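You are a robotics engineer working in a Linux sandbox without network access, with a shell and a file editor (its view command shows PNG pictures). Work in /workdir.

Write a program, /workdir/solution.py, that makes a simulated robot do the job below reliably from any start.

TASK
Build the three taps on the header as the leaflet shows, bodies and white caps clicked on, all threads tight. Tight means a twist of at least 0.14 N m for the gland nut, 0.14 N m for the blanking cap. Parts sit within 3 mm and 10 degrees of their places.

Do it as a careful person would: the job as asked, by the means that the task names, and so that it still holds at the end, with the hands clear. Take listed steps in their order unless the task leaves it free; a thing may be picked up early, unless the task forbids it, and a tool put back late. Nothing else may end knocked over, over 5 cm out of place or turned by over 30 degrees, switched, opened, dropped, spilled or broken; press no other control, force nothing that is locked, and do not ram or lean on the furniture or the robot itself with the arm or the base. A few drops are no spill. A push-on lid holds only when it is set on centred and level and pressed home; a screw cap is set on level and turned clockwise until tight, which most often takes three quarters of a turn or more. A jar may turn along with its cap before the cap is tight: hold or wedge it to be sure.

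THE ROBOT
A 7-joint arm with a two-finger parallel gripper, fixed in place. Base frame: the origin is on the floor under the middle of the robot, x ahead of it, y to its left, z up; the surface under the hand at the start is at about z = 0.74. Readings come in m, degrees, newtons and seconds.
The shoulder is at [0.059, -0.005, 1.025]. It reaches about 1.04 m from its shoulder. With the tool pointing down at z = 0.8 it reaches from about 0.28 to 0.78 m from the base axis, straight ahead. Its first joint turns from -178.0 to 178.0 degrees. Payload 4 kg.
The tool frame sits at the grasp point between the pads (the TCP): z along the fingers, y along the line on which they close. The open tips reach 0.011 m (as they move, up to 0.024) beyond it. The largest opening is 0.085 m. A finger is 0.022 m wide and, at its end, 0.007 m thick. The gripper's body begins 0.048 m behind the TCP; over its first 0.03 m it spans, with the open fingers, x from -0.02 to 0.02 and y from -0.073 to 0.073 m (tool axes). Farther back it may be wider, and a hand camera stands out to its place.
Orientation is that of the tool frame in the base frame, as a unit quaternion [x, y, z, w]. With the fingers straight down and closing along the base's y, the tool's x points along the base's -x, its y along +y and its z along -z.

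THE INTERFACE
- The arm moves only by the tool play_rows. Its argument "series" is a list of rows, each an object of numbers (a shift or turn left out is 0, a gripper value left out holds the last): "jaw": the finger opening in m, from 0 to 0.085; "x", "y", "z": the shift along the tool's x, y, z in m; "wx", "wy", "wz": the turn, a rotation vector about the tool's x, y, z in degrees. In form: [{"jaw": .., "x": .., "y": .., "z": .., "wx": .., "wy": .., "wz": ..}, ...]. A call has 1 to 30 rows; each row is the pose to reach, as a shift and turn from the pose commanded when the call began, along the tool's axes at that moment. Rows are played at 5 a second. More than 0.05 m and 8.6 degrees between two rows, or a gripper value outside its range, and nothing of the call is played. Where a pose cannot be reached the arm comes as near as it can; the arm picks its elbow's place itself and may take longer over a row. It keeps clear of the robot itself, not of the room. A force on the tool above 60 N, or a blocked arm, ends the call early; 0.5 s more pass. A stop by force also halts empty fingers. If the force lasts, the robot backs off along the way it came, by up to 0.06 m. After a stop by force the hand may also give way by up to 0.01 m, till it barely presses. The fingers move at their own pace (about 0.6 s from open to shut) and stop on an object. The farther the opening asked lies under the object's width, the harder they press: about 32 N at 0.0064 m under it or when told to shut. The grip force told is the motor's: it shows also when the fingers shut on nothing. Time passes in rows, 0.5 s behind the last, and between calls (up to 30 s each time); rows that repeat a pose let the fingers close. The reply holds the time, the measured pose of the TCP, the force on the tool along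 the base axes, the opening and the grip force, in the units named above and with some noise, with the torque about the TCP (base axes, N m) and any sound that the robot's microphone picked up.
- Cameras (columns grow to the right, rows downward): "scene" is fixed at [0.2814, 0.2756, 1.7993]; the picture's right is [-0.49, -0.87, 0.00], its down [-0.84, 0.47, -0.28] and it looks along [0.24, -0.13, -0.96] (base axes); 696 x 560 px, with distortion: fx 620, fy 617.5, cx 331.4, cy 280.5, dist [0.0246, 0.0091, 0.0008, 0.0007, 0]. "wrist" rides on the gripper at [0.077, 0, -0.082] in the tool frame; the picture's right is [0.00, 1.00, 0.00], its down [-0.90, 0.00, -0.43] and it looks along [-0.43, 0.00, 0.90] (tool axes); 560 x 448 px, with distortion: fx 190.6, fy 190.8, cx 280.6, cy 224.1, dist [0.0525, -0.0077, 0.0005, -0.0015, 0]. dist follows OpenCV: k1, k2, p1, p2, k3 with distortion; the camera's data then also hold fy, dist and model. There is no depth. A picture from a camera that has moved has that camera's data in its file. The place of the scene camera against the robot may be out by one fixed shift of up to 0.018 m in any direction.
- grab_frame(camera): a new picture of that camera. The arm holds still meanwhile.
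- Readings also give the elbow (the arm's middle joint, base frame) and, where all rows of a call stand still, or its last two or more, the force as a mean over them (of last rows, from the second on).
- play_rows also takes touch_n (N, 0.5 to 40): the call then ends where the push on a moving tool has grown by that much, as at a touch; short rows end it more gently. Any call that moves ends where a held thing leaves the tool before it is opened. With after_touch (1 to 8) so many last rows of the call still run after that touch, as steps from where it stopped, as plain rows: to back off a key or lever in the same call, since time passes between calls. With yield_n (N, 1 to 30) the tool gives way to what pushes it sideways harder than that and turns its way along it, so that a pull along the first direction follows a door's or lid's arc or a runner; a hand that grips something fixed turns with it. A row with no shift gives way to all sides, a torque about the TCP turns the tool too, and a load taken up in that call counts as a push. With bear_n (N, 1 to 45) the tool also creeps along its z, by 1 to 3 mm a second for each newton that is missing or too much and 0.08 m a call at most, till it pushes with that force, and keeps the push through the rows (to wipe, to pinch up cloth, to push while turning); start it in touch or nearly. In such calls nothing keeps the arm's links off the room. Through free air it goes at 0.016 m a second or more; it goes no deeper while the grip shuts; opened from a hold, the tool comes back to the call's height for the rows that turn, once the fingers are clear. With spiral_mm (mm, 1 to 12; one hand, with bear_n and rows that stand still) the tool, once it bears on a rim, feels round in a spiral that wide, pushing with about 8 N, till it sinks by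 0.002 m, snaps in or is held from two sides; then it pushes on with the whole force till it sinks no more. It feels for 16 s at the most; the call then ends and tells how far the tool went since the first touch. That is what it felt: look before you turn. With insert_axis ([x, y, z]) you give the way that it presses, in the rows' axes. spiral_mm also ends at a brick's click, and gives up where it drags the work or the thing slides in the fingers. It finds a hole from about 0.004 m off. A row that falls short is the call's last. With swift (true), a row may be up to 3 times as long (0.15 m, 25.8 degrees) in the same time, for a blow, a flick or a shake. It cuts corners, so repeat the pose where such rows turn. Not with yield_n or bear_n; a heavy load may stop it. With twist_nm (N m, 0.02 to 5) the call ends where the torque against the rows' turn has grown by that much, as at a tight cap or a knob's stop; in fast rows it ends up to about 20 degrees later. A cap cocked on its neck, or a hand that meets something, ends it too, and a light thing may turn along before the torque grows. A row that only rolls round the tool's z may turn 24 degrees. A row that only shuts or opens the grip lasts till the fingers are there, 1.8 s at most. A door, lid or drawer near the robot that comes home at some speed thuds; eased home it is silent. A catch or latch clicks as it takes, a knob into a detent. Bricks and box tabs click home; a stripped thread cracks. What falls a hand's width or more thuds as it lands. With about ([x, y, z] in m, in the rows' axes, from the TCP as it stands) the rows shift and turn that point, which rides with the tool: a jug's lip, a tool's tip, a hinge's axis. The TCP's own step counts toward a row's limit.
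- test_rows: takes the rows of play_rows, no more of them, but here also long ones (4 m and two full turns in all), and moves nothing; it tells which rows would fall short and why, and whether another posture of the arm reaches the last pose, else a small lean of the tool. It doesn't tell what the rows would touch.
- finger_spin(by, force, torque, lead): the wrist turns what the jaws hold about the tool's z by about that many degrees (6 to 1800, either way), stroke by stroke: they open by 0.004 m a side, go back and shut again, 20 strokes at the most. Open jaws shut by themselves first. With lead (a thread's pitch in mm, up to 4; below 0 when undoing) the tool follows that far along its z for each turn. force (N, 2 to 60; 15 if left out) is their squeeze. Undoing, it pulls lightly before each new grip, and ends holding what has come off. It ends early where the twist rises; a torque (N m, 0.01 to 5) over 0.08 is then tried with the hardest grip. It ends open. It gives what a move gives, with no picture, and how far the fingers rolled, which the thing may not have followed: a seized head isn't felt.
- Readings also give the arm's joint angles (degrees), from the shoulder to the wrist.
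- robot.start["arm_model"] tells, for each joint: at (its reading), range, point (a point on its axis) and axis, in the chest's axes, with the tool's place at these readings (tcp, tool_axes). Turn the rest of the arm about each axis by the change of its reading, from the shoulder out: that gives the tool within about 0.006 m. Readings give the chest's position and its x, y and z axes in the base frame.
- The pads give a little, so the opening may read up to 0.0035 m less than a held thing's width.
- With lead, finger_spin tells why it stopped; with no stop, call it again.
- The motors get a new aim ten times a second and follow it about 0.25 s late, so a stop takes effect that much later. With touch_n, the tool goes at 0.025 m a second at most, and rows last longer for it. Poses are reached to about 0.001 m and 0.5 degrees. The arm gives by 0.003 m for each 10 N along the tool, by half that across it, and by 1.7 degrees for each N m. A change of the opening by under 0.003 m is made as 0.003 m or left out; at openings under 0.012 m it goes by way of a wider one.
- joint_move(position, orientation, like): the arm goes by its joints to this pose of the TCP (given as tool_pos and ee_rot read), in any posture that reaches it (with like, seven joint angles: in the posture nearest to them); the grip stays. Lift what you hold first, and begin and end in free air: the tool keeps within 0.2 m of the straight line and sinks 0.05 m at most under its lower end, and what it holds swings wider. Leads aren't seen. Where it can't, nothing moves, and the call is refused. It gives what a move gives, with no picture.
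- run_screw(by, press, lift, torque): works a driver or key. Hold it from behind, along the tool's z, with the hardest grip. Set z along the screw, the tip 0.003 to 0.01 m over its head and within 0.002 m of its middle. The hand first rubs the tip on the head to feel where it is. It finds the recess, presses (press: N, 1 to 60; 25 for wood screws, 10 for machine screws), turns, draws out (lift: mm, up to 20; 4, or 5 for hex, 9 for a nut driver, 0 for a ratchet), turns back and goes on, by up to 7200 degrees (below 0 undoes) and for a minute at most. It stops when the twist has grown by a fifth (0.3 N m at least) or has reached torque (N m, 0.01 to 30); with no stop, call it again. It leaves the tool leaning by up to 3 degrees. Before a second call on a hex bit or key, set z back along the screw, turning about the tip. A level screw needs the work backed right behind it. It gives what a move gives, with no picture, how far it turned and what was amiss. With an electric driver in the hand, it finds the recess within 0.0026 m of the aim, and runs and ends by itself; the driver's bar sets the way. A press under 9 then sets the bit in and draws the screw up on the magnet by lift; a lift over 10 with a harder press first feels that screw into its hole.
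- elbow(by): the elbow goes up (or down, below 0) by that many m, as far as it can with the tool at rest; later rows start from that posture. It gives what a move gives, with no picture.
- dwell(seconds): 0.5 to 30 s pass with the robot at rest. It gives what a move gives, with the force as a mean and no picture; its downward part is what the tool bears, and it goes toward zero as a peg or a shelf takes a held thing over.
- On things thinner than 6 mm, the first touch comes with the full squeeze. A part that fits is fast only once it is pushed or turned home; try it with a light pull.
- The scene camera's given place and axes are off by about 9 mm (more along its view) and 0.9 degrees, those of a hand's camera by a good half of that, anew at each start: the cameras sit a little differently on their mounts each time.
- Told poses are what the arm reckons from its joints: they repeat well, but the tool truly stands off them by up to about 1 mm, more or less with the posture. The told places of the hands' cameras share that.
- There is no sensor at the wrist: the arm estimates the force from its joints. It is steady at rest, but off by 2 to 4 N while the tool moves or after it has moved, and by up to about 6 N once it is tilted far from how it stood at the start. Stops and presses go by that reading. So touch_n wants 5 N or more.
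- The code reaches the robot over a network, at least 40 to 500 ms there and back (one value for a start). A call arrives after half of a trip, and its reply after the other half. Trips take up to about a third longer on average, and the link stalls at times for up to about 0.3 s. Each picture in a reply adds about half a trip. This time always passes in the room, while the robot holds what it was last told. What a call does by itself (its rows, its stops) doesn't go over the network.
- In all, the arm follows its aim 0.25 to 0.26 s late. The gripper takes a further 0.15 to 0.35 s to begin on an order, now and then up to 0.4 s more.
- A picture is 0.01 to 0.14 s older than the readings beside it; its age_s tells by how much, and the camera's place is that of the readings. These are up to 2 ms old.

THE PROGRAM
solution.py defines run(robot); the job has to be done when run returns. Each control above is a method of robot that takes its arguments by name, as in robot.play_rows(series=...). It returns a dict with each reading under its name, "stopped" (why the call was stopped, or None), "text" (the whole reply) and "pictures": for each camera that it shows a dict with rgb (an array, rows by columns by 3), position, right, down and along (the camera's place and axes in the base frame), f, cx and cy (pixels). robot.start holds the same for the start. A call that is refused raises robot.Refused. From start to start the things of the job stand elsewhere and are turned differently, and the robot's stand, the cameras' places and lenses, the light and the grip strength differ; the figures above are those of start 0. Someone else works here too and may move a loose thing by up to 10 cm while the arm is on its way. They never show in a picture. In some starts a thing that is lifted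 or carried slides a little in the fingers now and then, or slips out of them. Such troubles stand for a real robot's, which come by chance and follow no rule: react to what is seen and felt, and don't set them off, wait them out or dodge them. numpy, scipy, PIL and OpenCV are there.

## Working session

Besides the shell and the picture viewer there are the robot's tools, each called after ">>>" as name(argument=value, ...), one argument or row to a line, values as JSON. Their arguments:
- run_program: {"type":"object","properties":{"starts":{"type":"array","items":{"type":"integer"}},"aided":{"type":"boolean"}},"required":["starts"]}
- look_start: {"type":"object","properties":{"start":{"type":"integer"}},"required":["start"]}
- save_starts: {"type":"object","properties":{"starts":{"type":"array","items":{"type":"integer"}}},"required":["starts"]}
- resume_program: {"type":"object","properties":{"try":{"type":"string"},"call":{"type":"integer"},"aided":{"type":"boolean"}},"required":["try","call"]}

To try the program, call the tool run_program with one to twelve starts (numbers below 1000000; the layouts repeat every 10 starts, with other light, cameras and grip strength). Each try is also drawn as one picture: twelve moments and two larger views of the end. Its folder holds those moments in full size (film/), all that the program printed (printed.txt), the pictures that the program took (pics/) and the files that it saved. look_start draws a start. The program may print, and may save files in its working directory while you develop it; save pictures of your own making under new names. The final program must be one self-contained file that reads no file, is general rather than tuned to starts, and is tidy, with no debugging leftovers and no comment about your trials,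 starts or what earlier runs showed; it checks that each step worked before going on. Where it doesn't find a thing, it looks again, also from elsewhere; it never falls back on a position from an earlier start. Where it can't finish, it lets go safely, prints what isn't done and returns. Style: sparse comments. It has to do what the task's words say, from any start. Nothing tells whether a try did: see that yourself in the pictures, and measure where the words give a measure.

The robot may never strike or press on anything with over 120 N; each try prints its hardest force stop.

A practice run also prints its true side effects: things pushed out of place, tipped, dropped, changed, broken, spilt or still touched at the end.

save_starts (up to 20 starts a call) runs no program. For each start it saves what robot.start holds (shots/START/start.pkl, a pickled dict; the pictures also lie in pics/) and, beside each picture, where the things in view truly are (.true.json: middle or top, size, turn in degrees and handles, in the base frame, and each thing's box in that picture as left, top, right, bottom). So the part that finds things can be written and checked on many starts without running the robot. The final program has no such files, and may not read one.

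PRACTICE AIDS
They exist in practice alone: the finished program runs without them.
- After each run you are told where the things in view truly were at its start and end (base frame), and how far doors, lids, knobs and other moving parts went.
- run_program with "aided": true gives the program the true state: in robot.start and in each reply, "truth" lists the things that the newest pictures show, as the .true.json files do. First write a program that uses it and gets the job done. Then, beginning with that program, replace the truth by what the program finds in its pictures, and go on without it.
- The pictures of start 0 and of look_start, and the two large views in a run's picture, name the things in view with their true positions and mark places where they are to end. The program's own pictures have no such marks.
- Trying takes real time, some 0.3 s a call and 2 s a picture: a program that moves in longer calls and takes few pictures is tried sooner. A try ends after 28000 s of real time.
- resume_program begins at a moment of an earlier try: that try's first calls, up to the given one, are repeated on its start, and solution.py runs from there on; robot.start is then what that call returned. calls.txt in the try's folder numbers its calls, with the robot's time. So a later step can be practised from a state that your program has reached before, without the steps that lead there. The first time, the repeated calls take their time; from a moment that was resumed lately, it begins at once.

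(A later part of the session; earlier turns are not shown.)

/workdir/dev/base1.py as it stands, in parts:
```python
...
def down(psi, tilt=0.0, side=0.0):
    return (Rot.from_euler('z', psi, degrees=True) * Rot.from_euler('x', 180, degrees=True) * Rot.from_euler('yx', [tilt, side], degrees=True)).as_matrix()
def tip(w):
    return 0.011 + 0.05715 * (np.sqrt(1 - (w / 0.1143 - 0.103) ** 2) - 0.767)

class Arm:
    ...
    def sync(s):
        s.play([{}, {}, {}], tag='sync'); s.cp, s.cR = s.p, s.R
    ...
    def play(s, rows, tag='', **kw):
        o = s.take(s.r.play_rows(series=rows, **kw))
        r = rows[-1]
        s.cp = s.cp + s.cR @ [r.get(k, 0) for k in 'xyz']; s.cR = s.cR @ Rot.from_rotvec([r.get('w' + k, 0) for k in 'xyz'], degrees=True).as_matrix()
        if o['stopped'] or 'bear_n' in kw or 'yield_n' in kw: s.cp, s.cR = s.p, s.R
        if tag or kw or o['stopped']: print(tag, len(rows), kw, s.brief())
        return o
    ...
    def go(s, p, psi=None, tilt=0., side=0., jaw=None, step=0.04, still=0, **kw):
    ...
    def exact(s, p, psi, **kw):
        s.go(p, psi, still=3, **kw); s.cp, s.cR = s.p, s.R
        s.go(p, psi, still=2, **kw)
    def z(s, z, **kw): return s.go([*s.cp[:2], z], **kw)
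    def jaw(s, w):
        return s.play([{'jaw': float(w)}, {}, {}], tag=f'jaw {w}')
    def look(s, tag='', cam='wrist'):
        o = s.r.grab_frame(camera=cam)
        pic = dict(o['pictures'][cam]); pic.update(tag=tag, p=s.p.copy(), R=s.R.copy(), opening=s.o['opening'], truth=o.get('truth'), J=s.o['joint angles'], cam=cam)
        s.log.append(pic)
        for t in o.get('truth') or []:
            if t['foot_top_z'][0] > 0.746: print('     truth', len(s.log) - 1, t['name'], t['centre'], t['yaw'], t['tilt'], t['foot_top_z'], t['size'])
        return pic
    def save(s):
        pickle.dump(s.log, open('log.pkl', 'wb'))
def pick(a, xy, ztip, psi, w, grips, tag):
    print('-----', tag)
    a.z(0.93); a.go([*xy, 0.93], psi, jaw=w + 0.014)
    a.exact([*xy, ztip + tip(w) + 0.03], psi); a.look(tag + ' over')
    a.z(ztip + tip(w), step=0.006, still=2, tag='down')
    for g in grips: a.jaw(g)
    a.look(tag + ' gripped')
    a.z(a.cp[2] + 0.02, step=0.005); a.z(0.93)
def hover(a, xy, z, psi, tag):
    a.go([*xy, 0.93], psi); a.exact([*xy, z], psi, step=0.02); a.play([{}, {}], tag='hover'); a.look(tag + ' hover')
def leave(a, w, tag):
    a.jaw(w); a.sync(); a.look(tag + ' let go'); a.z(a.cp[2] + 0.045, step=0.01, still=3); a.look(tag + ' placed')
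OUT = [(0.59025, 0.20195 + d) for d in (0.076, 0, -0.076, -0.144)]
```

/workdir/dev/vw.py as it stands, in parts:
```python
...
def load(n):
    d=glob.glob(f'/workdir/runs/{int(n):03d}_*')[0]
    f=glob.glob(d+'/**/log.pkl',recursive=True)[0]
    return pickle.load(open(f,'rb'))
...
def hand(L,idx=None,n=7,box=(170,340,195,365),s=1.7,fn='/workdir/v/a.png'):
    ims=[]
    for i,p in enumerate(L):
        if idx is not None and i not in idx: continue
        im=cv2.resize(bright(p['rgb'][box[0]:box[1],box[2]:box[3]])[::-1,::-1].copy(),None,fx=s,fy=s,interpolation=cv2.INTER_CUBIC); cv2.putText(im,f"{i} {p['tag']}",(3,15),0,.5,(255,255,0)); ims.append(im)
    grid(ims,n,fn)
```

View /workdir/v/a.png

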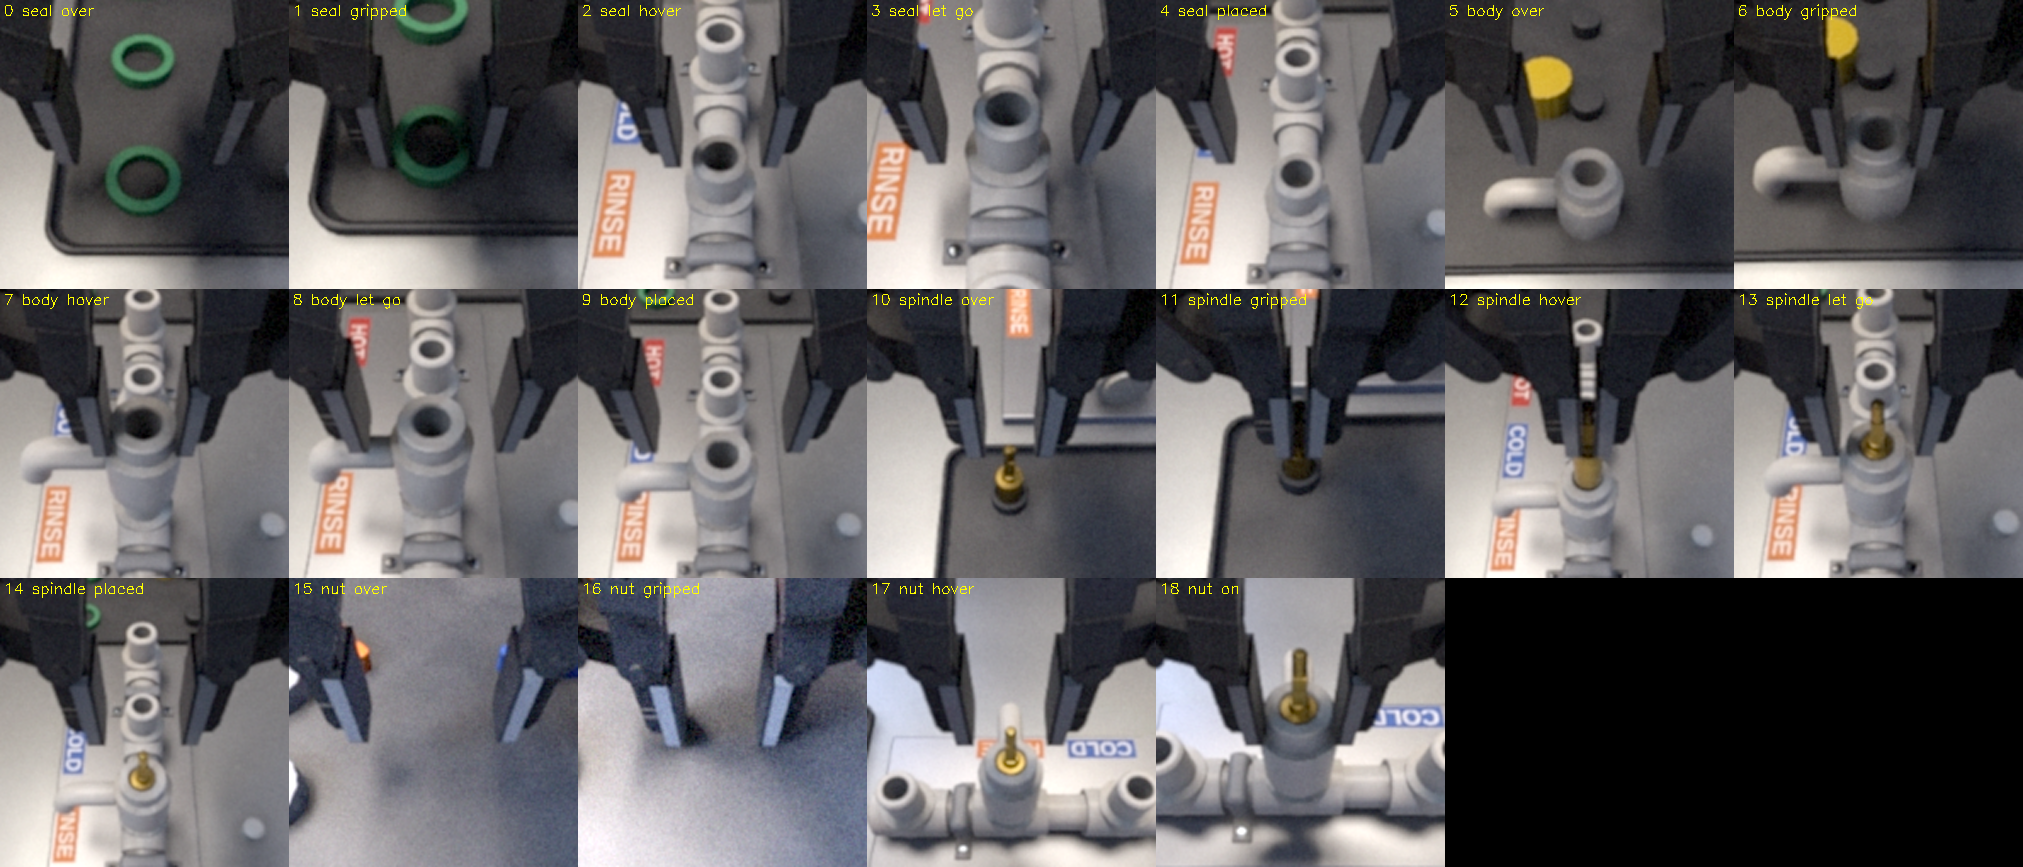

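```bash
cd /workdir; cat > dev/e5.py <<'EOF'
def run(robot):
    a = Arm(robot)
    try:
        O = OUT[2]
        pick(a, (0.5252, 0.3721), 0.7455, -90, 0.036, (0.031, 0.028,), 'seal')
        a.look('up')
        hover(a, O, 0.8104 + 0.004 + 0.0011 + tip(0.036), -90, 'seal')
        a.z(0.806 + tip(0.036), step=0.001, touch_n=5); a.sync(); a.look('on')
        for w in (0.031, 0.034, 0.038): a.jaw(w); a.look('open')
        leave(a, 0.05, 'seal')
        O = OUT[1]
        off = down(-90)[:2, 1] * 0.0124
        print('----- wall')
        a.z(0.93); a.go([*(np.array((0.5252, 0.4521)) + off), 0.93], -90, jaw=0.018)
        a.exact([*a.cp[:2], 0.79], -90); a.look('over')
        a.z(0.7485 + tip(0.012), step=0.003, touch_n=5); a.sync()
        for w in (0.012, 0.008, 0.005): a.jaw(w); a.look('wall')
        a.z(0.80, step=0.005); a.z(0.93)
        hover(a, O + off, 0.8104 + 0.004 + 0.004 + tip(0.012), -90, 'seal')
        a.z(0.806 + tip(0.012), step=0.001, touch_n=5); a.sync(); a.look('on')
        leave(a, 0.018, 'seal')
        pick(a, (0.5252, 0.5321), 0.7455, -40, 0.036, (0.028, 0.025, 0.022, 0.019, 0.016, 0.013), 'seal')
        a.look('up')
    finally:
        a.save()
EOF
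cat dev/base1.py dev/e5.py > solution.py
```

```text
(no output)
```

>>> run_program(
  starts=[1],
  aided=true,
)

```text
start 1: the program ran to its end; ended at 107 s after 76 calls; force stops 0; side effects: header seal0 is still touched; picture: runs/008_start1/film.png
truly, at the start (base frame, m): tap header middle [0.575, 0.17, 0.775], turned -90.0 degrees; outlet seal middle [0.525, 0.532, 0.748], turned -90.0 degrees; tap spindle middle [0.52, -0.03, 0.772], turned -90.0 degrees; red wing handle middle [0.701, 0.056, 0.747], turned 64.0 degrees; outlet seal middle [0.525, 0.452, 0.748], turned -90.0 degrees; tap spindle middle [0.52, -0.11, 0.772], turned -90.0 degrees; blue wing handle middle [0.757, -0.122, 0.751], turned 173.0 degrees; outlet seal middle [0.525, 0.372, 0.748], turned -90.0 degrees; tap spindle middle [0.52, -0.19, 0.772], turned -90.0 degrees; orange wing handle middle [0.639, -0.106, 0.751], turned 142.0 degrees; tap body middle [0.557, 0.603, 0.769], turned -129.0 degrees; gland nut middle [0.617, -0.2, 0.752], turned 177.0 degrees; handle cap middle [0.769, 0.015, 0.747], turned 23.0 degrees; tap body middle [0.722, 0.564, 0.769], turned -7.0 degrees; gland nut middle [0.694, -0.181, 0.752], turned -142.0 degrees; handle cap middle [0.77, -0.074, 0.751], turned 62.0 degrees
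truly, at the end (base frame, m): tap header middle [0.575, 0.17, 0.775], turned -90.0 degrees; outlet seal middle [0.524, 0.532, 0.908], turned -94.0 degrees; tap spindle middle [0.52, -0.03, 0.772], turned -90.0 degrees; red wing handle middle [0.701, 0.056, 0.747], turned 64.0 degrees; outlet seal middle [0.589, 0.202, 0.79], turned -86.0 degrees; tap spindle middle [0.52, -0.11, 0.772], turned -90.0 degrees; blue wing handle middle [0.757, -0.122, 0.751], turned 173.0 degrees; outlet seal middle [0.59, 0.126, 0.805], turned -91.0 degrees; tap spindle middle [0.52, -0.19, 0.772], turned -90.0 degrees; orange wing handle middle [0.639, -0.106, 0.751], turned 142.0 degrees; tap body middle [0.557, 0.603, 0.769], turned -129.0 degrees; gland nut middle [0.617, -0.2, 0.752], turned 177.0 degrees; handle cap middle [0.769, 0.015, 0.747], turned 23.0 degrees; tap body middle [0.722, 0.564, 0.769], turned -7.0 degrees; gland nut middle [0.694, -0.181, 0.752], turned -142.0 degrees; handle cap middle [0.77, -0.074, 0.751], turned 62.0 degrees
ommanded pose now lies on the row's line, as far along as the tool got"]
sync 3 {} t=75.5 p=[0.5783, 0.2025, 0.8347] psi=-90.0 F=[-2.47, -1.2, 1.06] M=[0.2, -0.27, -0.1] op=0.0108 gf=22.0 []
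     truth 15 outlet seal [0.591, 0.202, 0.81] -90.0 1 [0.806, 0.814] [0.034, 0.036, 0.008]
     truth 15 outlet seal [0.59, 0.126, 0.805] -91.0 16 [0.796, 0.814] [0.034, 0.036, 0.008]
jaw 0.018 3 {} t=77.3 p=[0.5783, 0.2025, 0.8347] psi=-90.0 F=[-2.31, -1.16, 0.79] M=[0.21, -0.29, -0.1] op=0.0179 gf=0.0 []
sync 3 {} t=78.6 p=[0.5783, 0.2025, 0.8347] psi=-90.0 F=[-2.29, -1.12, 0.77] M=[0.22, -0.29, -0.1] op=0.0179 gf=0.1 []
     truth 16 outlet seal [0.589, 0.202, 0.79] -86.0 0 [0.786, 0.794] [0.034, 0.036, 0.008]
     truth 16 outlet seal [0.59, 0.126, 0.805] -91.0 16 [0.796, 0.814] [0.034, 0.036, 0.008]
     truth 17 outlet seal [0.589, 0.202, 0.79] -86.0 0 [0.786, 0.794] [0.034, 0.036, 0.008]
     truth 17 outlet seal [0.59, 0.126, 0.805] -91.0 16 [0.796, 0.814] [0.034, 0.036, 0.008]
----- seal
     truth 18 outlet seal [0.589, 0.202, 0.79] -86.0 0 [0.786, 0.794] [0.034, 0.036, 0.008]
     truth 18 outlet seal [0.59, 0.126, 0.805] -91.0 16 [0.796, 0.814] [0.034, 0.036, 0.008]
down 8 {} t=92.1 p=[0.5259, 0.5319, 0.7683] psi=-40.0 F=[-0.21, -0.77, 0.03] M=[0.22, 0.16, 0.03] op=0.0501 gf=0.0 []
jaw 0.028 3 {} t=94.0 p=[0.5262, 0.5324, 0.7691] psi=-40.0 F=[-0.17, -0.13, 0.36] M=[0.12, 0.16, 0.06] op=0.0283 gf=1.1 []
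jaw 0.025 3 {} t=95.7 p=[0.5259, 0.5322, 0.7696] psi=-40.0 F=[0.21, 0.32, 1.17] M=[0.06, 0.25, 0.13] op=0.0252 gf=2.7 []
jaw 0.022 3 {} t=97.5 p=[0.5258, 0.5322, 0.7693] psi=-39.9 F=[0.03, 0.16, 1.88] M=[0.06, 0.22, 0.12] op=0.0231 gf=3.8 []
jaw 0.019 3 {} t=99.7 p=[0.5258, 0.5321, 0.7692] psi=-39.9 F=[-0.6, 0.35, 2.31] M=[0.09, 0.06, -0.06] op=0.0208 gf=6.0 []
jaw 0.016 3 {} t=101.2 p=[0.5258, 0.5321, 0.7694] psi=-39.9 F=[-0.55, 0.53, 3.1] M=[0.09, 0.06, -0.06] op=0.0189 gf=11.5 []
jaw 0.013 3 {} t=102.7 p=[0.5258, 0.5321, 0.7694] psi=-39.9 F=[-0.56, 0.4, 2.99] M=[0.1, 0.06, -0.04] op=0.0175 gf=18.6 []
     truth 19 outlet seal [0.589, 0.202, 0.79] -86.0 0 [0.786, 0.794] [0.034, 0.036, 0.008]
     truth 19 outlet seal [0.59, 0.126, 0.805] -91.0 16 [0.796, 0.814] [0.034, 0.036, 0.008]
     truth 20 outlet seal [0.524, 0.531, 0.908] -94.0 0 [0.904, 0.912] [0.034, 0.036, 0.008]
     truth 20 outlet seal [0.589, 0.202, 0.79] -86.0 0 [0.786, 0.794] [0.034, 0.036, 0.008]
     truth 20 outlet seal [0.59, 0.126, 0.805] -91.0 16 [0.796, 0.814] [0.034, 0.036, 0.008]
```

```bash
cd /workdir; cut -c1-250 runs/008*/printed.txt | head -48; cd dev; python3 -c "
from vw import *
hand(load(8))"
```

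```text
----- seal
down 8 {} t=11.9 p=[0.5256, 0.3717, 0.7688] psi=-89.8 F=[1.2, 1.55, 0.23] M=[-0.21, 0.37, 0.03] op=0.0501 gf=0.2 []
jaw 0.031 3 {} t=13.6 p=[0.5257, 0.3719, 0.7695] psi=-89.8 F=[0.95, 1.5, 0.89] M=[-0.11, 0.48, -0.11] op=0.0316 gf=1.1 []
jaw 0.028 3 {} t=15.1 p=[0.5257, 0.3718, 0.769] psi=-89.8 F=[1.02, 1.16, 1.54] M=[-0.09, 0.51, -0.06] op=0.0279 gf=1.7 []
     truth 2 outlet seal [0.525, 0.372, 0.91] -90.0 0 [0.906, 0.914] [0.034, 0.036, 0.008]
hover 2 {} t=25.8 p=[0.5904, 0.1261, 0.8385] psi=-89.8 F=[1.21, -0.12, 1.09] M=[0.36, 0.27, 0.2] op=0.0279 gf=1.0 []
     truth 3 outlet seal [0.59, 0.127, 0.818] -90.0 0 [0.814, 0.822] [0.034, 0.036, 0.008]
 10 {'touch_n': 5} t=29.1 p=[0.5909, 0.1258, 0.8316] psi=-89.8 F=[-0.3, 2.1, 1.3] M=[0.05, 0.21, 0.02] op=0.0279 gf=1.3 ["stopped in row 10: the force on the tool changed by as much as was asked; the commanded pose now lies on the row's line, as far 
sync 3 {} t=30.4 p=[0.5909, 0.1258, 0.8315] psi=-89.8 F=[-0.1, 2.07, 1.49] M=[0.06, 0.23, 0.03] op=0.0279 gf=1.0 []
     truth 4 outlet seal [0.591, 0.126, 0.814] -91.0 2 [0.81, 0.819] [0.034, 0.036, 0.008]
jaw 0.031 3 {} t=32.0 p=[0.5909, 0.1258, 0.8315] psi=-89.8 F=[0.13, 1.16, 1.74] M=[0.15, 0.17, 0.0] op=0.0312 gf=0.5 []
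     truth 5 outlet seal [0.591, 0.126, 0.813] -90.0 2 [0.808, 0.818] [0.034, 0.036, 0.008]
jaw 0.034 3 {} t=33.7 p=[0.5908, 0.1258, 0.8315] psi=-89.8 F=[0.26, 0.84, 1.86] M=[0.14, 0.2, -0.01] op=0.0341 gf=0.3 []
     truth 6 outlet seal [0.59, 0.126, 0.805] -90.0 16 [0.796, 0.814] [0.034, 0.036, 0.008]
jaw 0.038 3 {} t=35.2 p=[0.5907, 0.1259, 0.8316] psi=-89.8 F=[-1.13, 0.93, 1.84] M=[0.04, -0.02, -0.01] op=0.038 gf=0.1 []
     truth 7 outlet seal [0.59, 0.126, 0.805] -90.0 17 [0.796, 0.814] [0.034, 0.036, 0.008]
jaw 0.05 3 {} t=37.2 p=[0.5907, 0.1259, 0.8315] psi=-89.8 F=[-1.33, 0.94, 1.79] M=[0.04, -0.01, 0.0] op=0.0501 gf=0.1 []
sync 3 {} t=38.5 p=[0.5907, 0.1259, 0.8315] psi=-89.8 F=[-1.37, 0.92, 1.79] M=[0.04, -0.03, 0.0] op=0.0501 gf=0.0 []
     truth 8 outlet seal [0.59, 0.126, 0.805] -90.0 17 [0.796, 0.814] [0.034, 0.036, 0.008]
     truth 9 outlet seal [0.59, 0.126, 0.805] -90.0 17 [0.796, 0.814] [0.034, 0.036, 0.008]
----- wall
     truth 10 outlet seal [0.59, 0.126, 0.805] -90.0 17 [0.796, 0.814] [0.034, 0.036, 0.008]
 6 {'touch_n': 5} t=52.2 p=[0.5128, 0.4522, 0.7725] psi=-90.3 F=[0.0, 0.5, 0.8] M=[0.07, 0.06, -0.02] op=0.0179 gf=0.2 []
sync 3 {} t=53.5 p=[0.5128, 0.4523, 0.7729] psi=-90.3 F=[-0.02, 0.25, 0.84] M=[0.11, 0.1, -0.04] op=0.0179 gf=0.0 []
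jaw 0.012 3 {} t=55.2 p=[0.5128, 0.4522, 0.7728] psi=-90.3 F=[-0.02, 0.24, 0.83] M=[0.09, 0.09, -0.04] op=0.012 gf=0.1 []
     truth 11 outlet seal [0.59, 0.126, 0.805] -90.0 17 [0.796, 0.814] [0.034, 0.036, 0.008]
jaw 0.008 3 {} t=57.8 p=[0.5128, 0.4522, 0.7728] psi=-90.3 F=[-0.02, 0.25, 0.84] M=[0.1, 0.09, -0.04] op=0.0108 gf=10.6 []
     truth 12 outlet seal [0.59, 0.126, 0.805] -90.0 17 [0.796, 0.814] [0.034, 0.036, 0.008]
jaw 0.005 3 {} t=59.7 p=[0.5128, 0.4522, 0.7728] psi=-90.3 F=[-0.03, 0.25, 0.81] M=[0.08, 0.11, -0.03] op=0.0108 gf=23.0 []
     truth 13 outlet seal [0.59, 0.126, 0.805] -90.0 17 [0.796, 0.814] [0.034, 0.036, 0.008]
hover 2 {} t=70.4 p=[0.5778, 0.2023, 0.8425] psi=-90.0 F=[-2.67, -0.01, 0.4] M=[0.2, -0.35, 0.04] op=0.0108 gf=22.4 []
     truth 14 outlet seal [0.59, 0.202, 0.818] -90.0 1 [0.814, 0.822] [0.034, 0.036, 0.008]
     truth 14 outlet seal [0.59, 0.126, 0.805] -90.0 17 [0.796, 0.814] [0.034, 0.036, 0.008]
 13 {'touch_n': 5} t=74.2 p=[0.5782, 0.2025, 0.8347] psi=-90.0 F=[-2.4, -1.2, 1.2] M=[0.22, -0.27, -0.11] op=0.0108 gf=22.5 ["stopped in row 13: the force on the tool changed by as much as was asked; the commanded pose now lies on the row's line, as 
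sync 3 {} t=75.5 p=[0.5783, 0.2025, 0.8347] psi=-90.0 F=[-2.47, -1.2, 1.06] M=[0.2, -0.27, -0.1] op=0.0108 gf=22.0 []
     truth 15 outlet seal [0.591, 0.202, 0.81] -90.0 1 [0.806, 0.814] [0.034, 0.036, 0.008]
     truth 15 outlet seal [0.59, 0.126, 0.805] -91.0 16 [0.796, 0.814] [0.034, 0.036, 0.008]
jaw 0.018 3 {} t=77.3 p=[0.5783, 0.2025, 0.8347] psi=-90.0 F=[-2.31, -1.16, 0.79] M=[0.21, -0.29, -0.1] op=0.0179 gf=0.0 []
sync 3 {} t=78.6 p=[0.5783, 0.2025, 0.8347] psi=-90.0 F=[-2.29, -1.12, 0.77] M=[0.22, -0.29, -0.1] op=0.0179 gf=0.1 []
     truth 16 outlet seal [0.589, 0.202, 0.79] -86.0 0 [0.786, 0.794] [0.034, 0.036, 0.008]
     truth 16 outlet seal [0.59, 0.126, 0.805] -91.0 16 [0.796, 0.814] [0.034, 0.036, 0.008]
     truth 17 outlet seal [0.589, 0.202, 0.79] -86.0 0 [0.786, 0.794] [0.034, 0.036, 0.008]
     truth 17 outlet seal [0.59, 0.126, 0.805] -91.0 16 [0.796, 0.814] [0.034, 0.036, 0.008]
----- seal
     truth 18 outlet seal [0.589, 0.202, 0.79] -86.0 0 [0.786, 0.794] [0.034, 0.036, 0.008]
     truth 18 outlet seal [0.59, 0.126, 0.805] -91.0 16 [0.796, 0.814] [0.034, 0.036, 0.008]
down 8 {} t=92.1 p=[0.5259, 0.5319, 0.7683] psi=-40.0 F=[-0.21, -0.77, 0.03] M=[0.22, 0.16, 0.03] op=0.0501 gf=0.0 []
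jaw 0.028 3 {} t=94.0 p=[0.5262, 0.5324, 0.7691] psi=-40.0 F=[-0.17, -0.13, 0.36] M=[0.12, 0.16, 0.06] op=0.0283 gf=1.1 []
```

View /workdir/v/a.png

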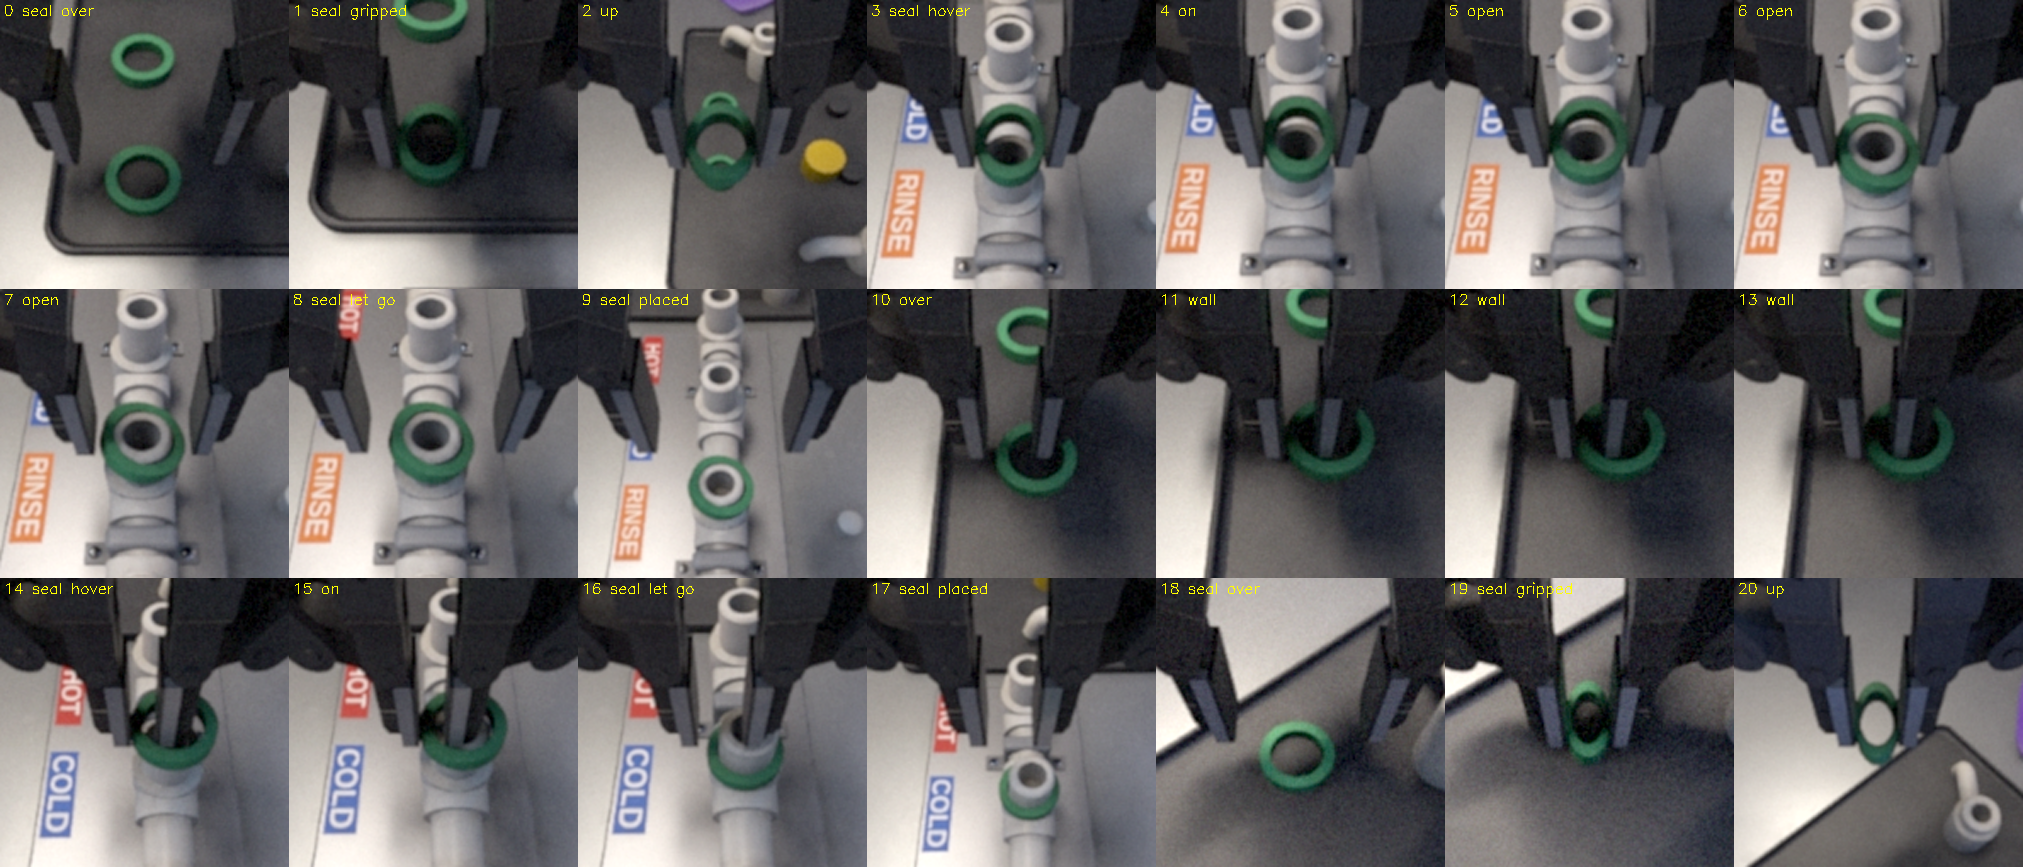

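```bash
cd /workdir; cat > dev/e6.py <<'EOF'
def run(robot):
    a = Arm(robot)
    try:
        O = OUT[2]
        pick(a, (0.6171, -0.2001), 0.7444 + 0.003, -90, 0.036, (0.033, 0.029), 'nut')
        hover(a, O, 0.875 + 0.003 + tip(0.036), 130, 'nut')
        a.z(0.83 + tip(0.036), step=0.002, touch_n=6); a.sync(); a.look('nut on')
        a.play([{}] * 5, bear_n=6)
        for k in range(4):
            for i in range(4):
                o = a.play([{'wz': 5.0 * j} for j in range(1, 13)], bear_n=5, twist_nm=0.25)
                if o['stopped']: break
            a.look('turned')
            if o['stopped']: break
            a.jaw(0.046); a.sync(); a.go([*O, a.cp[2]], 130, still=2); a.jaw(0.028)
        a.sync()
        leave(a, 0.05, 'nut')
        pick(a, (0.6391, -0.1061), 0.7444 + 0.003, -38, 0.017, (0.014, 0.010), 'handle')
        hover(a, O, 0.874 + 0.003 + tip(0.017), -90, 'handle')
        a.z(0.845 + tip(0.017), step=0.0015, touch_n=6); a.sync(); a.look('on')
        leave(a, 0.03, 'handle')
        pick(a, (0.6791, 0.124), 0.7404 + 0.003, -90, 0.017, (0.014, 0.010), 'cap')
        hover(a, O, 0.874 + 0.003 + tip(0.017), -90, 'cap')
        a.z(0.858 + tip(0.017), step=0.0015, touch_n=6); a.sync(); a.look('on')
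        for f in (6, 10, 14, 18): a.play([{}] * 8, bear_n=f)
        leave(a, 0.03, 'cap')
        O = OUT[3]
        pick(a, (0.62216, 0.460), 0.7444 + 0.009, -90, 0.035, (0.032, 0.028), 'yellow')
        hover(a, O, 0.814 + 0.009 + tip(0.035), -60, 'yellow')
        a.z(0.795 + tip(0.035), step=0.002, touch_n=6); a.sync(); a.look('on'); a.look('scene', 'scene')
    finally:
        a.save()
EOF
cat dev/base1.py dev/e6.py > solution.py
```

```text
(no output)
```

>>> resume_program(
  try="007_start1",
  call=75,
  aided=true,
)

```text
start 1: the program ran to its end; ended at 275 s after 104 calls; force stops 1, the hardest at 80 N; side effects: header body2 is still touched; header blank is still touched; picture: runs/009_start1/film.png
truly, at the start (base frame, m): tap header middle [0.575, 0.17, 0.775], turned -90.0 degrees; outlet seal middle [0.525, 0.532, 0.748], turned -90.0 degrees; tap spindle middle [0.52, -0.03, 0.772], turned -90.0 degrees; red wing handle middle [0.701, 0.056, 0.747], turned 64.0 degrees; outlet seal middle [0.525, 0.452, 0.748], turned -90.0 degrees; tap spindle middle [0.52, -0.11, 0.772], turned -90.0 degrees; blue wing handle middle [0.757, -0.122, 0.751], turned 173.0 degrees; outlet seal middle [0.525, 0.372, 0.748], turned -90.0 degrees; tap spindle middle [0.52, -0.19, 0.772], turned -90.0 degrees; orange wing handle middle [0.639, -0.106, 0.751], turned 142.0 degrees; tap body middle [0.557, 0.603, 0.769], turned -129.0 degrees; gland nut middle [0.617, -0.2, 0.752], turned 177.0 degrees; handle cap middle [0.769, 0.015, 0.747], turned 23.0 degrees; tap body middle [0.722, 0.564, 0.769], turned -7.0 degrees; gland nut middle [0.694, -0.181, 0.752], turned -142.0 degrees; handle cap middle [0.77, -0.074, 0.751],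 turned 62.0 degrees
truly, at the end (base frame, m): tap header middle [0.573, 0.085, 0.775], turned -90.0 degrees; outlet seal middle [0.526, 0.532, 0.748], turned -90.0 degrees; tap spindle middle [0.59, 0.007, 0.841], turned -87.0 degrees; red wing handle middle [0.701, 0.056, 0.747], turned 64.0 degrees; outlet seal middle [0.526, 0.452, 0.748], turned -90.0 degrees; outlet seal middle [0.526, 0.372, 0.748], turned -90.0 degrees; orange wing handle middle [0.59, -0.001, 0.85], turned 93.0 degrees; tap body middle [0.558, 0.603, 0.769], turned -129.0 degrees; handle cap middle [0.769, 0.015, 0.747], turned 23.0 degrees; tap body middle [0.724, 0.565, 0.769], turned -7.0 degrees; gland nut middle [0.699, -0.241, 0.752], turned -142.0 degrees; tap body middle [0.568, 0.025, 0.827], turned -104.0 degrees; gland nut middle [0.798, -0.226, 0.752], turned 85.0 degrees; handle cap middle [0.591, -0.011, 0.862], turned 38.0 degrees; blanking cap middle [0.59, 0.065, 0.831], turned -136.0 degrees; black draining tray middle [0.654, -0.22, 0.748], turned -90.0 degrees
.126, 0.843] -91.0 0 [0.814, 0.871] [0.014, 0.014, 0.057]
     truth 19 orange wing handle [0.59, 0.126, 0.855] 89.0 1 [0.848, 0.863] [0.05, 0.017, 0.014]
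down 8 {} t=256.6 p=[0.623, 0.4606, 0.7773] psi=-89.8 F=[0.77, 0.23, 1.72] M=[0.13, 0.23, 0.17] op=0.0491 gf=0.3 []
jaw 0.032 3 {} t=258.3 p=[0.6228, 0.4614, 0.7791] psi=-90.2 F=[-0.8, -0.22, 4.08] M=[0.2, -0.01, 0.06] op=0.036 gf=15.5 []
jaw 0.028 3 {} t=259.9 p=[0.6229, 0.4613, 0.779] psi=-90.2 F=[-1.34, 0.21, 4.66] M=[0.19, 0.04, 0.02] op=0.036 gf=38.4 []
     truth 20 tap spindle [0.59, 0.126, 0.843] -91.0 0 [0.814, 0.871] [0.014, 0.014, 0.057]
     truth 20 orange wing handle [0.59, 0.126, 0.855] 89.0 1 [0.848, 0.863] [0.05, 0.017, 0.014]
 8 {} t=269.0 p=[0.5862, 0.0737, 0.8135] psi=-59.8 F=[-2.7, 0.6, 5.3] M=[0.07, 0.37, -0.01] op=0.036 gf=38.3 ['heard: snap', 'stops so far: 1, the hardest at 80 N', 'stopped in row 6: the force on the tool passed its limit at 80 N (the readings are from after the stop); the commanded pose is now the measured one']
hover 2 {} t=271.6 p=[0.5917, 0.0606, 0.8473] psi=-59.7 F=[-0.2, 7.65, 7.77] M=[0.08, 0.31, -0.11] op=0.036 gf=37.9 ['stops so far: 1, the hardest at 80 N']
     truth 21 tap spindle [0.589, 0.007, 0.841] -87.0 41 [0.815, 0.867] [0.014, 0.014, 0.057]
     truth 21 orange wing handle [0.59, -0.002, 0.85] 93.0 41 [0.828, 0.872] [0.05, 0.017, 0.014]
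 14 {'touch_n': 6} t=273.4 p=[0.5916, 0.0604, 0.8477] psi=-59.7 F=[0.7, 2.8, 2.6] M=[-0.07, 0.37, -0.11] op=0.036 gf=37.6 ['stops so far: 1, the hardest at 80 N', "stopped in row 3: the force on the tool changed by as much as was asked; the commanded pose now lies on the row's line, as far along as the tool got"]
sync 3 {} t=274.7 p=[0.5918, 0.0608, 0.8475] psi=-59.7 F=[0.82, 2.46, 1.84] M=[-0.1, 0.33, -0.1] op=0.036 gf=37.4 ['stops so far: 1, the hardest at 80 N']
     truth 22 tap spindle [0.59, 0.007, 0.841] -87.0 41 [0.815, 0.867] [0.014, 0.014, 0.057]
     truth 22 orange wing handle [0.59, -0.001, 0.85] 93.0 41 [0.828, 0.872] [0.05, 0.017, 0.014]
     truth 23 tap spindle [0.59, 0.007, 0.841] -87.0 41 [0.815, 0.867] [0.014, 0.014, 0.057]
     truth 23 orange wing handle [0.59, -0.001, 0.85] 93.0 41 [0.828, 0.872] [0.05, 0.017, 0.014]
     truth 23 tap body [0.568, 0.025, 0.827] -104.0 41 [0.791, 0.863] [0.035, 0.077, 0.05]
     truth 23 handle cap [0.591, -0.011, 0.862] 38.0 41 [0.849, 0.875] [0.017, 0.017, 0.014]
     truth 23 blanking cap [0.59, 0.065, 0.831] -136.0 6 [0.818, 0.844] [0.036, 0.036, 0.022]
```

```bash
cd /workdir; sed "s/the commanded pose now lies on the row's line, as far along as the tool got//" runs/009*/printed.txt | cut -c1-330 | grep -v "tap spindle .0.59, 0.126, 0.843. -90.0 0"; cd dev; python3 -c "
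from vw import *
hand(load(9))"
```

```text
----- nut
down 8 {} t=128.1 p=[0.6174, -0.2006, 0.7707] psi=-89.6 F=[-1.12, -0.53, 1.13] M=[0.24, -0.03, -0.05] op=0.0501 gf=0.1 []
jaw 0.033 3 {} t=129.8 p=[0.6175, -0.2006, 0.7709] psi=-89.6 F=[-1.23, -0.52, 1.15] M=[0.24, -0.02, -0.06] op=0.0328 gf=0.1 []
jaw 0.029 3 {} t=131.1 p=[0.6174, -0.2006, 0.7709] psi=-89.6 F=[-1.21, -0.49, 1.14] M=[0.27, -0.02, -0.06] op=0.0289 gf=0.0 []
hover 2 {} t=145.7 p=[0.59, 0.1266, 0.9014] psi=130.3 F=[-0.99, 1.04, -0.31] M=[-0.11, 0.03, -0.06] op=0.0289 gf=0.1 []
 20 {'touch_n': 6} t=150.7 p=[0.5901, 0.1264, 0.8627] psi=130.3 F=[1.2, -0.5, 1.8] M=[0.09, 0.24, -0.08] op=0.0289 gf=0.1 []
 5 {'touch_n': 6} t=152.8 p=[0.5897, 0.1266, 0.8562] psi=130.3 F=[-0.2, 0.3, 2.2] M=[-0.06, 0.09, -0.06] op=0.0289 gf=0.1 ["stopped in row 5: the force on the tool changed by as much as was asked; "]
sync 3 {} t=154.1 p=[0.5899, 0.1267, 0.8562] psi=130.3 F=[0.07, 0.44, 1.8] M=[-0.06, 0.11, -0.06] op=0.0289 gf=0.1 []
 5 {'bear_n': 6} t=156.1 p=[0.5899, 0.1267, 0.8561] psi=130.3 F=[-0.91, 0.05, 5.36] M=[-0.08, 0.14, -0.07] op=0.0289 gf=0.1 []
 12 {'bear_n': 5, 'twist_nm': 0.25} t=159.9 p=[0.5907, 0.1259, 0.856] psi=70.0 F=[2.1, -0.3, 5.2] M=[0.07, 0.32, -0.07] op=0.0289 gf=0.2 []
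 12 {'bear_n': 5, 'twist_nm': 0.25} t=161.7 p=[0.5904, 0.1258, 0.8561] psi=51.4 F=[-0.6, -0.1, 0.9] M=[0.04, 0.37, -0.02] op=0.0289 gf=0.0 ['stopped in row 5: the torque grew by the amount asked; the commanded pose is now the measured one']
sync 3 {} t=163.3 p=[0.5908, 0.1258, 0.8561] psi=51.4 F=[-0.09, -0.17, -0.03] M=[0.04, 0.34, -0.02] op=0.0289 gf=0.2 []
jaw 0.05 3 {} t=165.0 p=[0.5908, 0.1257, 0.8561] psi=51.4 F=[-0.05, -0.15, -0.12] M=[0.05, 0.36, -0.02] op=0.0501 gf=0.1 []
sync 3 {} t=166.3 p=[0.5907, 0.1258, 0.8561] psi=51.4 F=[-0.04, -0.16, -0.12] M=[0.04, 0.34, -0.02] op=0.0501 gf=0.1 []
----- handle
down 8 {} t=179.2 p=[0.6397, -0.106, 0.7713] psi=-37.8 F=[-0.94, -0.6, 1.15] M=[0.18, -0.01, 0.03] op=0.0308 gf=0.1 []
jaw 0.014 3 {} t=181.0 p=[0.6398, -0.1056, 0.7714] psi=-38.1 F=[0.28, -0.85, 2.1] M=[0.3, 0.29, 0.02] op=0.0172 gf=11.3 []
jaw 0.01 3 {} t=182.7 p=[0.6398, -0.1057, 0.7714] psi=-38.1 F=[0.65, -1.02, 2.13] M=[0.29, 0.3, 0.02] op=0.0172 gf=27.0 []
hover 2 {} t=192.7 p=[0.5904, 0.1255, 0.9012] psi=-90.3 F=[0.03, 1.34, 1.13] M=[-0.01, 0.19, -0.1] op=0.0172 gf=27.1 []
     truth 9 orange wing handle [0.59, 0.126, 0.881] 90.0 1 [0.874, 0.888] [0.05, 0.017, 0.014]
 20 {'touch_n': 6} t=198.0 p=[0.5907, 0.1258, 0.8754] psi=-90.3 F=[-1.3, 1.2, 2.5] M=[-0.03, 0.11, -0.03] op=0.0172 gf=27.0 ["stopped in row 20: the force on the tool changed by as much as was asked; "]
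sync 3 {} t=199.3 p=[0.5908, 0.1258, 0.8754] psi=-90.3 F=[-1.36, 1.14, 2.27] M=[-0.03, 0.09, -0.03] op=0.0172 gf=27.8 []
     truth 10 orange wing handle [0.591, 0.126, 0.855] 90.0 1 [0.848, 0.862] [0.05, 0.017, 0.014]
jaw 0.03 3 {} t=201.3 p=[0.5908, 0.1258, 0.8754] psi=-90.3 F=[-1.15, 1.17, 1.9] M=[-0.05, 0.1, -0.03] op=0.0304 gf=0.1 []
sync 3 {} t=202.6 p=[0.5908, 0.1258, 0.8754] psi=-90.3 F=[-1.13, 1.19, 1.84] M=[-0.04, 0.08, -0.02] op=0.0304 gf=0.0 []
     truth 11 orange wing handle [0.591, 0.126, 0.855] 90.0 1 [0.848, 0.863] [0.05, 0.017, 0.014]
     truth 12 orange wing handle [0.591, 0.126, 0.855] 90.0 1 [0.848, 0.863] [0.05, 0.017, 0.014]
----- cap
     truth 13 orange wing handle [0.591, 0.126, 0.855] 90.0 1 [0.848, 0.863] [0.05, 0.017, 0.014]
down 8 {} t=213.8 p=[0.6792, 0.1243, 0.7669] psi=-89.8 F=[0.56, 0.27, 1.24] M=[-0.11, 0.31, 0.08] op=0.0304 gf=0.1 []
jaw 0.014 3 {} t=215.5 p=[0.6792, 0.1244, 0.7671] psi=-89.8 F=[0.95, 0.3, 1.34] M=[-0.11, 0.32, 0.08] op=0.0168 gf=11.4 []
jaw 0.01 3 {} t=217.0 p=[0.6792, 0.1244, 0.7671] psi=-89.8 F=[0.94, 0.3, 1.34] M=[-0.1, 0.3, 0.08] op=0.0168 gf=28.1 []
     truth 14 orange wing handle [0.591, 0.126, 0.855] 90.0 1 [0.848, 0.863] [0.05, 0.017, 0.014]
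hover 2 {} t=225.9 p=[0.5908, 0.1255, 0.9011] psi=-90.3 F=[-1.22, 1.34, 1.88] M=[-0.02, 0.04, 0.16] op=0.0168 gf=27.5 []
     truth 15 orange wing handle [0.591, 0.126, 0.855] 90.0 1 [0.848, 0.863] [0.05, 0.017, 0.014]
 13 {'touch_n': 6} t=229.1 p=[0.5913, 0.126, 0.8921] psi=-90.3 F=[-0.7, 0.4, 1.2] M=[-0.07, 0.07, 0.11] op=0.0168 gf=27.9 ["stopped in row 11: the force on the tool changed by as much as was asked; "]
sync 3 {} t=230.4 p=[0.5913, 0.126, 0.8921] psi=-90.3 F=[-0.53, 0.63, 1.31] M=[-0.09, 0.11, 0.11] op=0.0168 gf=27.9 []
     truth 16 orange wing handle [0.591, 0.126, 0.855] 90.0 2 [0.847, 0.863] [0.05, 0.017, 0.014]
 8 {'bear_n': 6} t=233.0 p=[0.5914, 0.1259, 0.8919] psi=-90.3 F=[-0.99, 1.03, 5.32] M=[-0.08, 0.19, 0.13] op=0.0168 gf=27.4 []
 8 {'bear_n': 10} t=235.3 p=[0.5913, 0.1257, 0.8918] psi=-90.3 F=[-0.6, 1.34, 9.61] M=[-0.11, 0.26, 0.13] op=0.0168 gf=28.5 []
 8 {'bear_n': 14} t=237.6 p=[0.5915, 0.126, 0.8913] psi=-90.3 F=[-1.39, 0.83, 13.22] M=[-0.13, 0.35, 0.16] op=0.0168 gf=27.4 []
 8 {'bear_n': 18} t=239.9 p=[0.5916, 0.1263, 0.8901] psi=-90.3 F=[-2.57, 1.22, 16.67] M=[-0.23, 0.29, 0.09] op=0.0172 gf=27.8 ['heard: snap']
jaw 0.03 3 {} t=242.0 p=[0.5919, 0.1261, 0.8902] psi=-90.3 F=[-0.73, 1.26, 0.49] M=[-0.2, 0.03, -0.04] op=0.03 gf=0.1 []
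sync 3 {} t=243.3 p=[0.5919, 0.1261, 0.8902] psi=-90.3 F=[-0.87, 1.46, 0.48] M=[-0.19, 0.05, -0.04] op=0.03 gf=0.1 []
     truth 17 tap spindle [0.59, 0.126, 0.843] -91.0 0 [0.814, 0.871] [0.014, 0.014, 0.057]
     truth 17 orange wing handle [0.59, 0.126, 0.855] 89.0 1 [0.848, 0.863] [0.05, 0.017, 0.014]
     truth 18 tap spindle [0.59, 0.126, 0.843] -91.0 0 [0.814, 0.871] [0.014, 0.014, 0.057]
     truth 18 orange wing handle [0.59, 0.126, 0.855] 89.0 1 [0.848, 0.863] [0.05, 0.017, 0.014]
----- yellow
     truth 19 tap spindle [0.59, 0.126, 0.843] -91.0 0 [0.814, 0.871] [0.014, 0.014, 0.057]
     truth 19 orange wing handle [0.59, 0.126, 0.855] 89.0 1 [0.848, 0.863] [0.05, 0.017, 0.014]
down 8 {} t=256.6 p=[0.623, 0.4606, 0.7773] psi=-89.8 F=[0.77, 0.23, 1.72] M=[0.13, 0.23, 0.17] op=0.0491 gf=0.3 []
jaw 0.032 3 {} t=258.3 p=[0.6228, 0.4614, 0.7791] psi=-90.2 F=[-0.8, -0.22, 4.08] M=[0.2, -0.01, 0.06] op=0.036 gf=15.5 []
jaw 0.028 3 {} t=259.9 p=[0.6229, 0.4613, 0.779] psi=-90.2 F=[-1.34, 0.21, 4.66] M=[0.19, 0.04, 0.02] op=0.036 gf=38.4 []
     truth 20 tap spindle [0.59, 0.126, 0.843] -91.0 0 [0.814, 0.871] [0.014, 0.014, 0.057]
     truth 20 orange wing handle [0.59, 0.126, 0.855] 89.0 1 [0.848, 0.863] [0.05, 0.017, 0.014]
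 8 {} t=269.0 p=[0.5862, 0.0737, 0.8135] psi=-59.8 F=[-2.7, 0.6, 5.3] M=[0.07, 0.37, -0.01] op=0.036 gf=38.3 ['heard: snap', 'stops so far: 1, the hardest at 80 N', 'stopped in row 6: the force on the tool passed its limit at 80 N (the readings are from after the stop); the commanded pose is now the measured one']
hover 2 {} t=271.6 p=[0.5917, 0.0606, 0.8473] psi=-59.7 F=[-0.2, 7.65, 7.77] M=[0.08, 0.31, -0.11] op=0.036 gf=37.9 ['stops so far: 1, the hardest at 80 N']
     truth 21 tap spindle [0.589, 0.007, 0.841] -87.0 41 [0.815, 0.867] [0.014, 0.014, 0.057]
     truth 21 orange wing handle [0.59, -0.002, 0.85] 93.0 41 [0.828, 0.872] [0.05, 0.017, 0.014]
 14 {'touch_n': 6} t=273.4 p=[0.5916, 0.0604, 0.8477] psi=-59.7 F=[0.7, 2.8, 2.6] M=[-0.07, 0.37, -0.11] op=0.036 gf=37.6 ['stops so far: 1, the hardest at 80 N', "stopped in row 3: the force on the tool changed by as much as was asked; "]
sync 3 {} t=274.7 p=[0.5918, 0.0608, 0.8475] psi=-59.7 F=[0.82, 2.46, 1.84] M=[-0.1, 0.33, -0.1] op=0.036 gf=37.4 ['stops so far: 1, the hardest at 80 N']
     truth 22 tap spindle [0.59, 0.007, 0.841] -87.0 41 [0.815, 0.867] [0.014, 0.014, 0.057]
     truth 22 orange wing handle [0.59, -0.001, 0.85] 93.0 41 [0.828, 0.872] [0.05, 0.017, 0.014]
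     truth 23 tap spindle [0.59, 0.007, 0.841] -87.0 41 [0.815, 0.867] [0.014, 0.014, 0.057]
     truth 23 orange wing handle [0.59, -0.001, 0.85] 93.0 41 [0.828, 0.872] [0.05, 0.017, 0.014]
     truth 23 tap body [0.568, 0.025, 0.827] -104.0 41 [0.791, 0.863] [0.035, 0.077, 0.05]
     truth 23 handle cap [0.591, -0.011, 0.862] 38.0 41 [0.849, 0.875] [0.017, 0.017, 0.014]
     truth 23 blanking cap [0.59, 0.065, 0.831] -136.0 6 [0.818, 0.844] [0.036, 0.036, 0.022]
```

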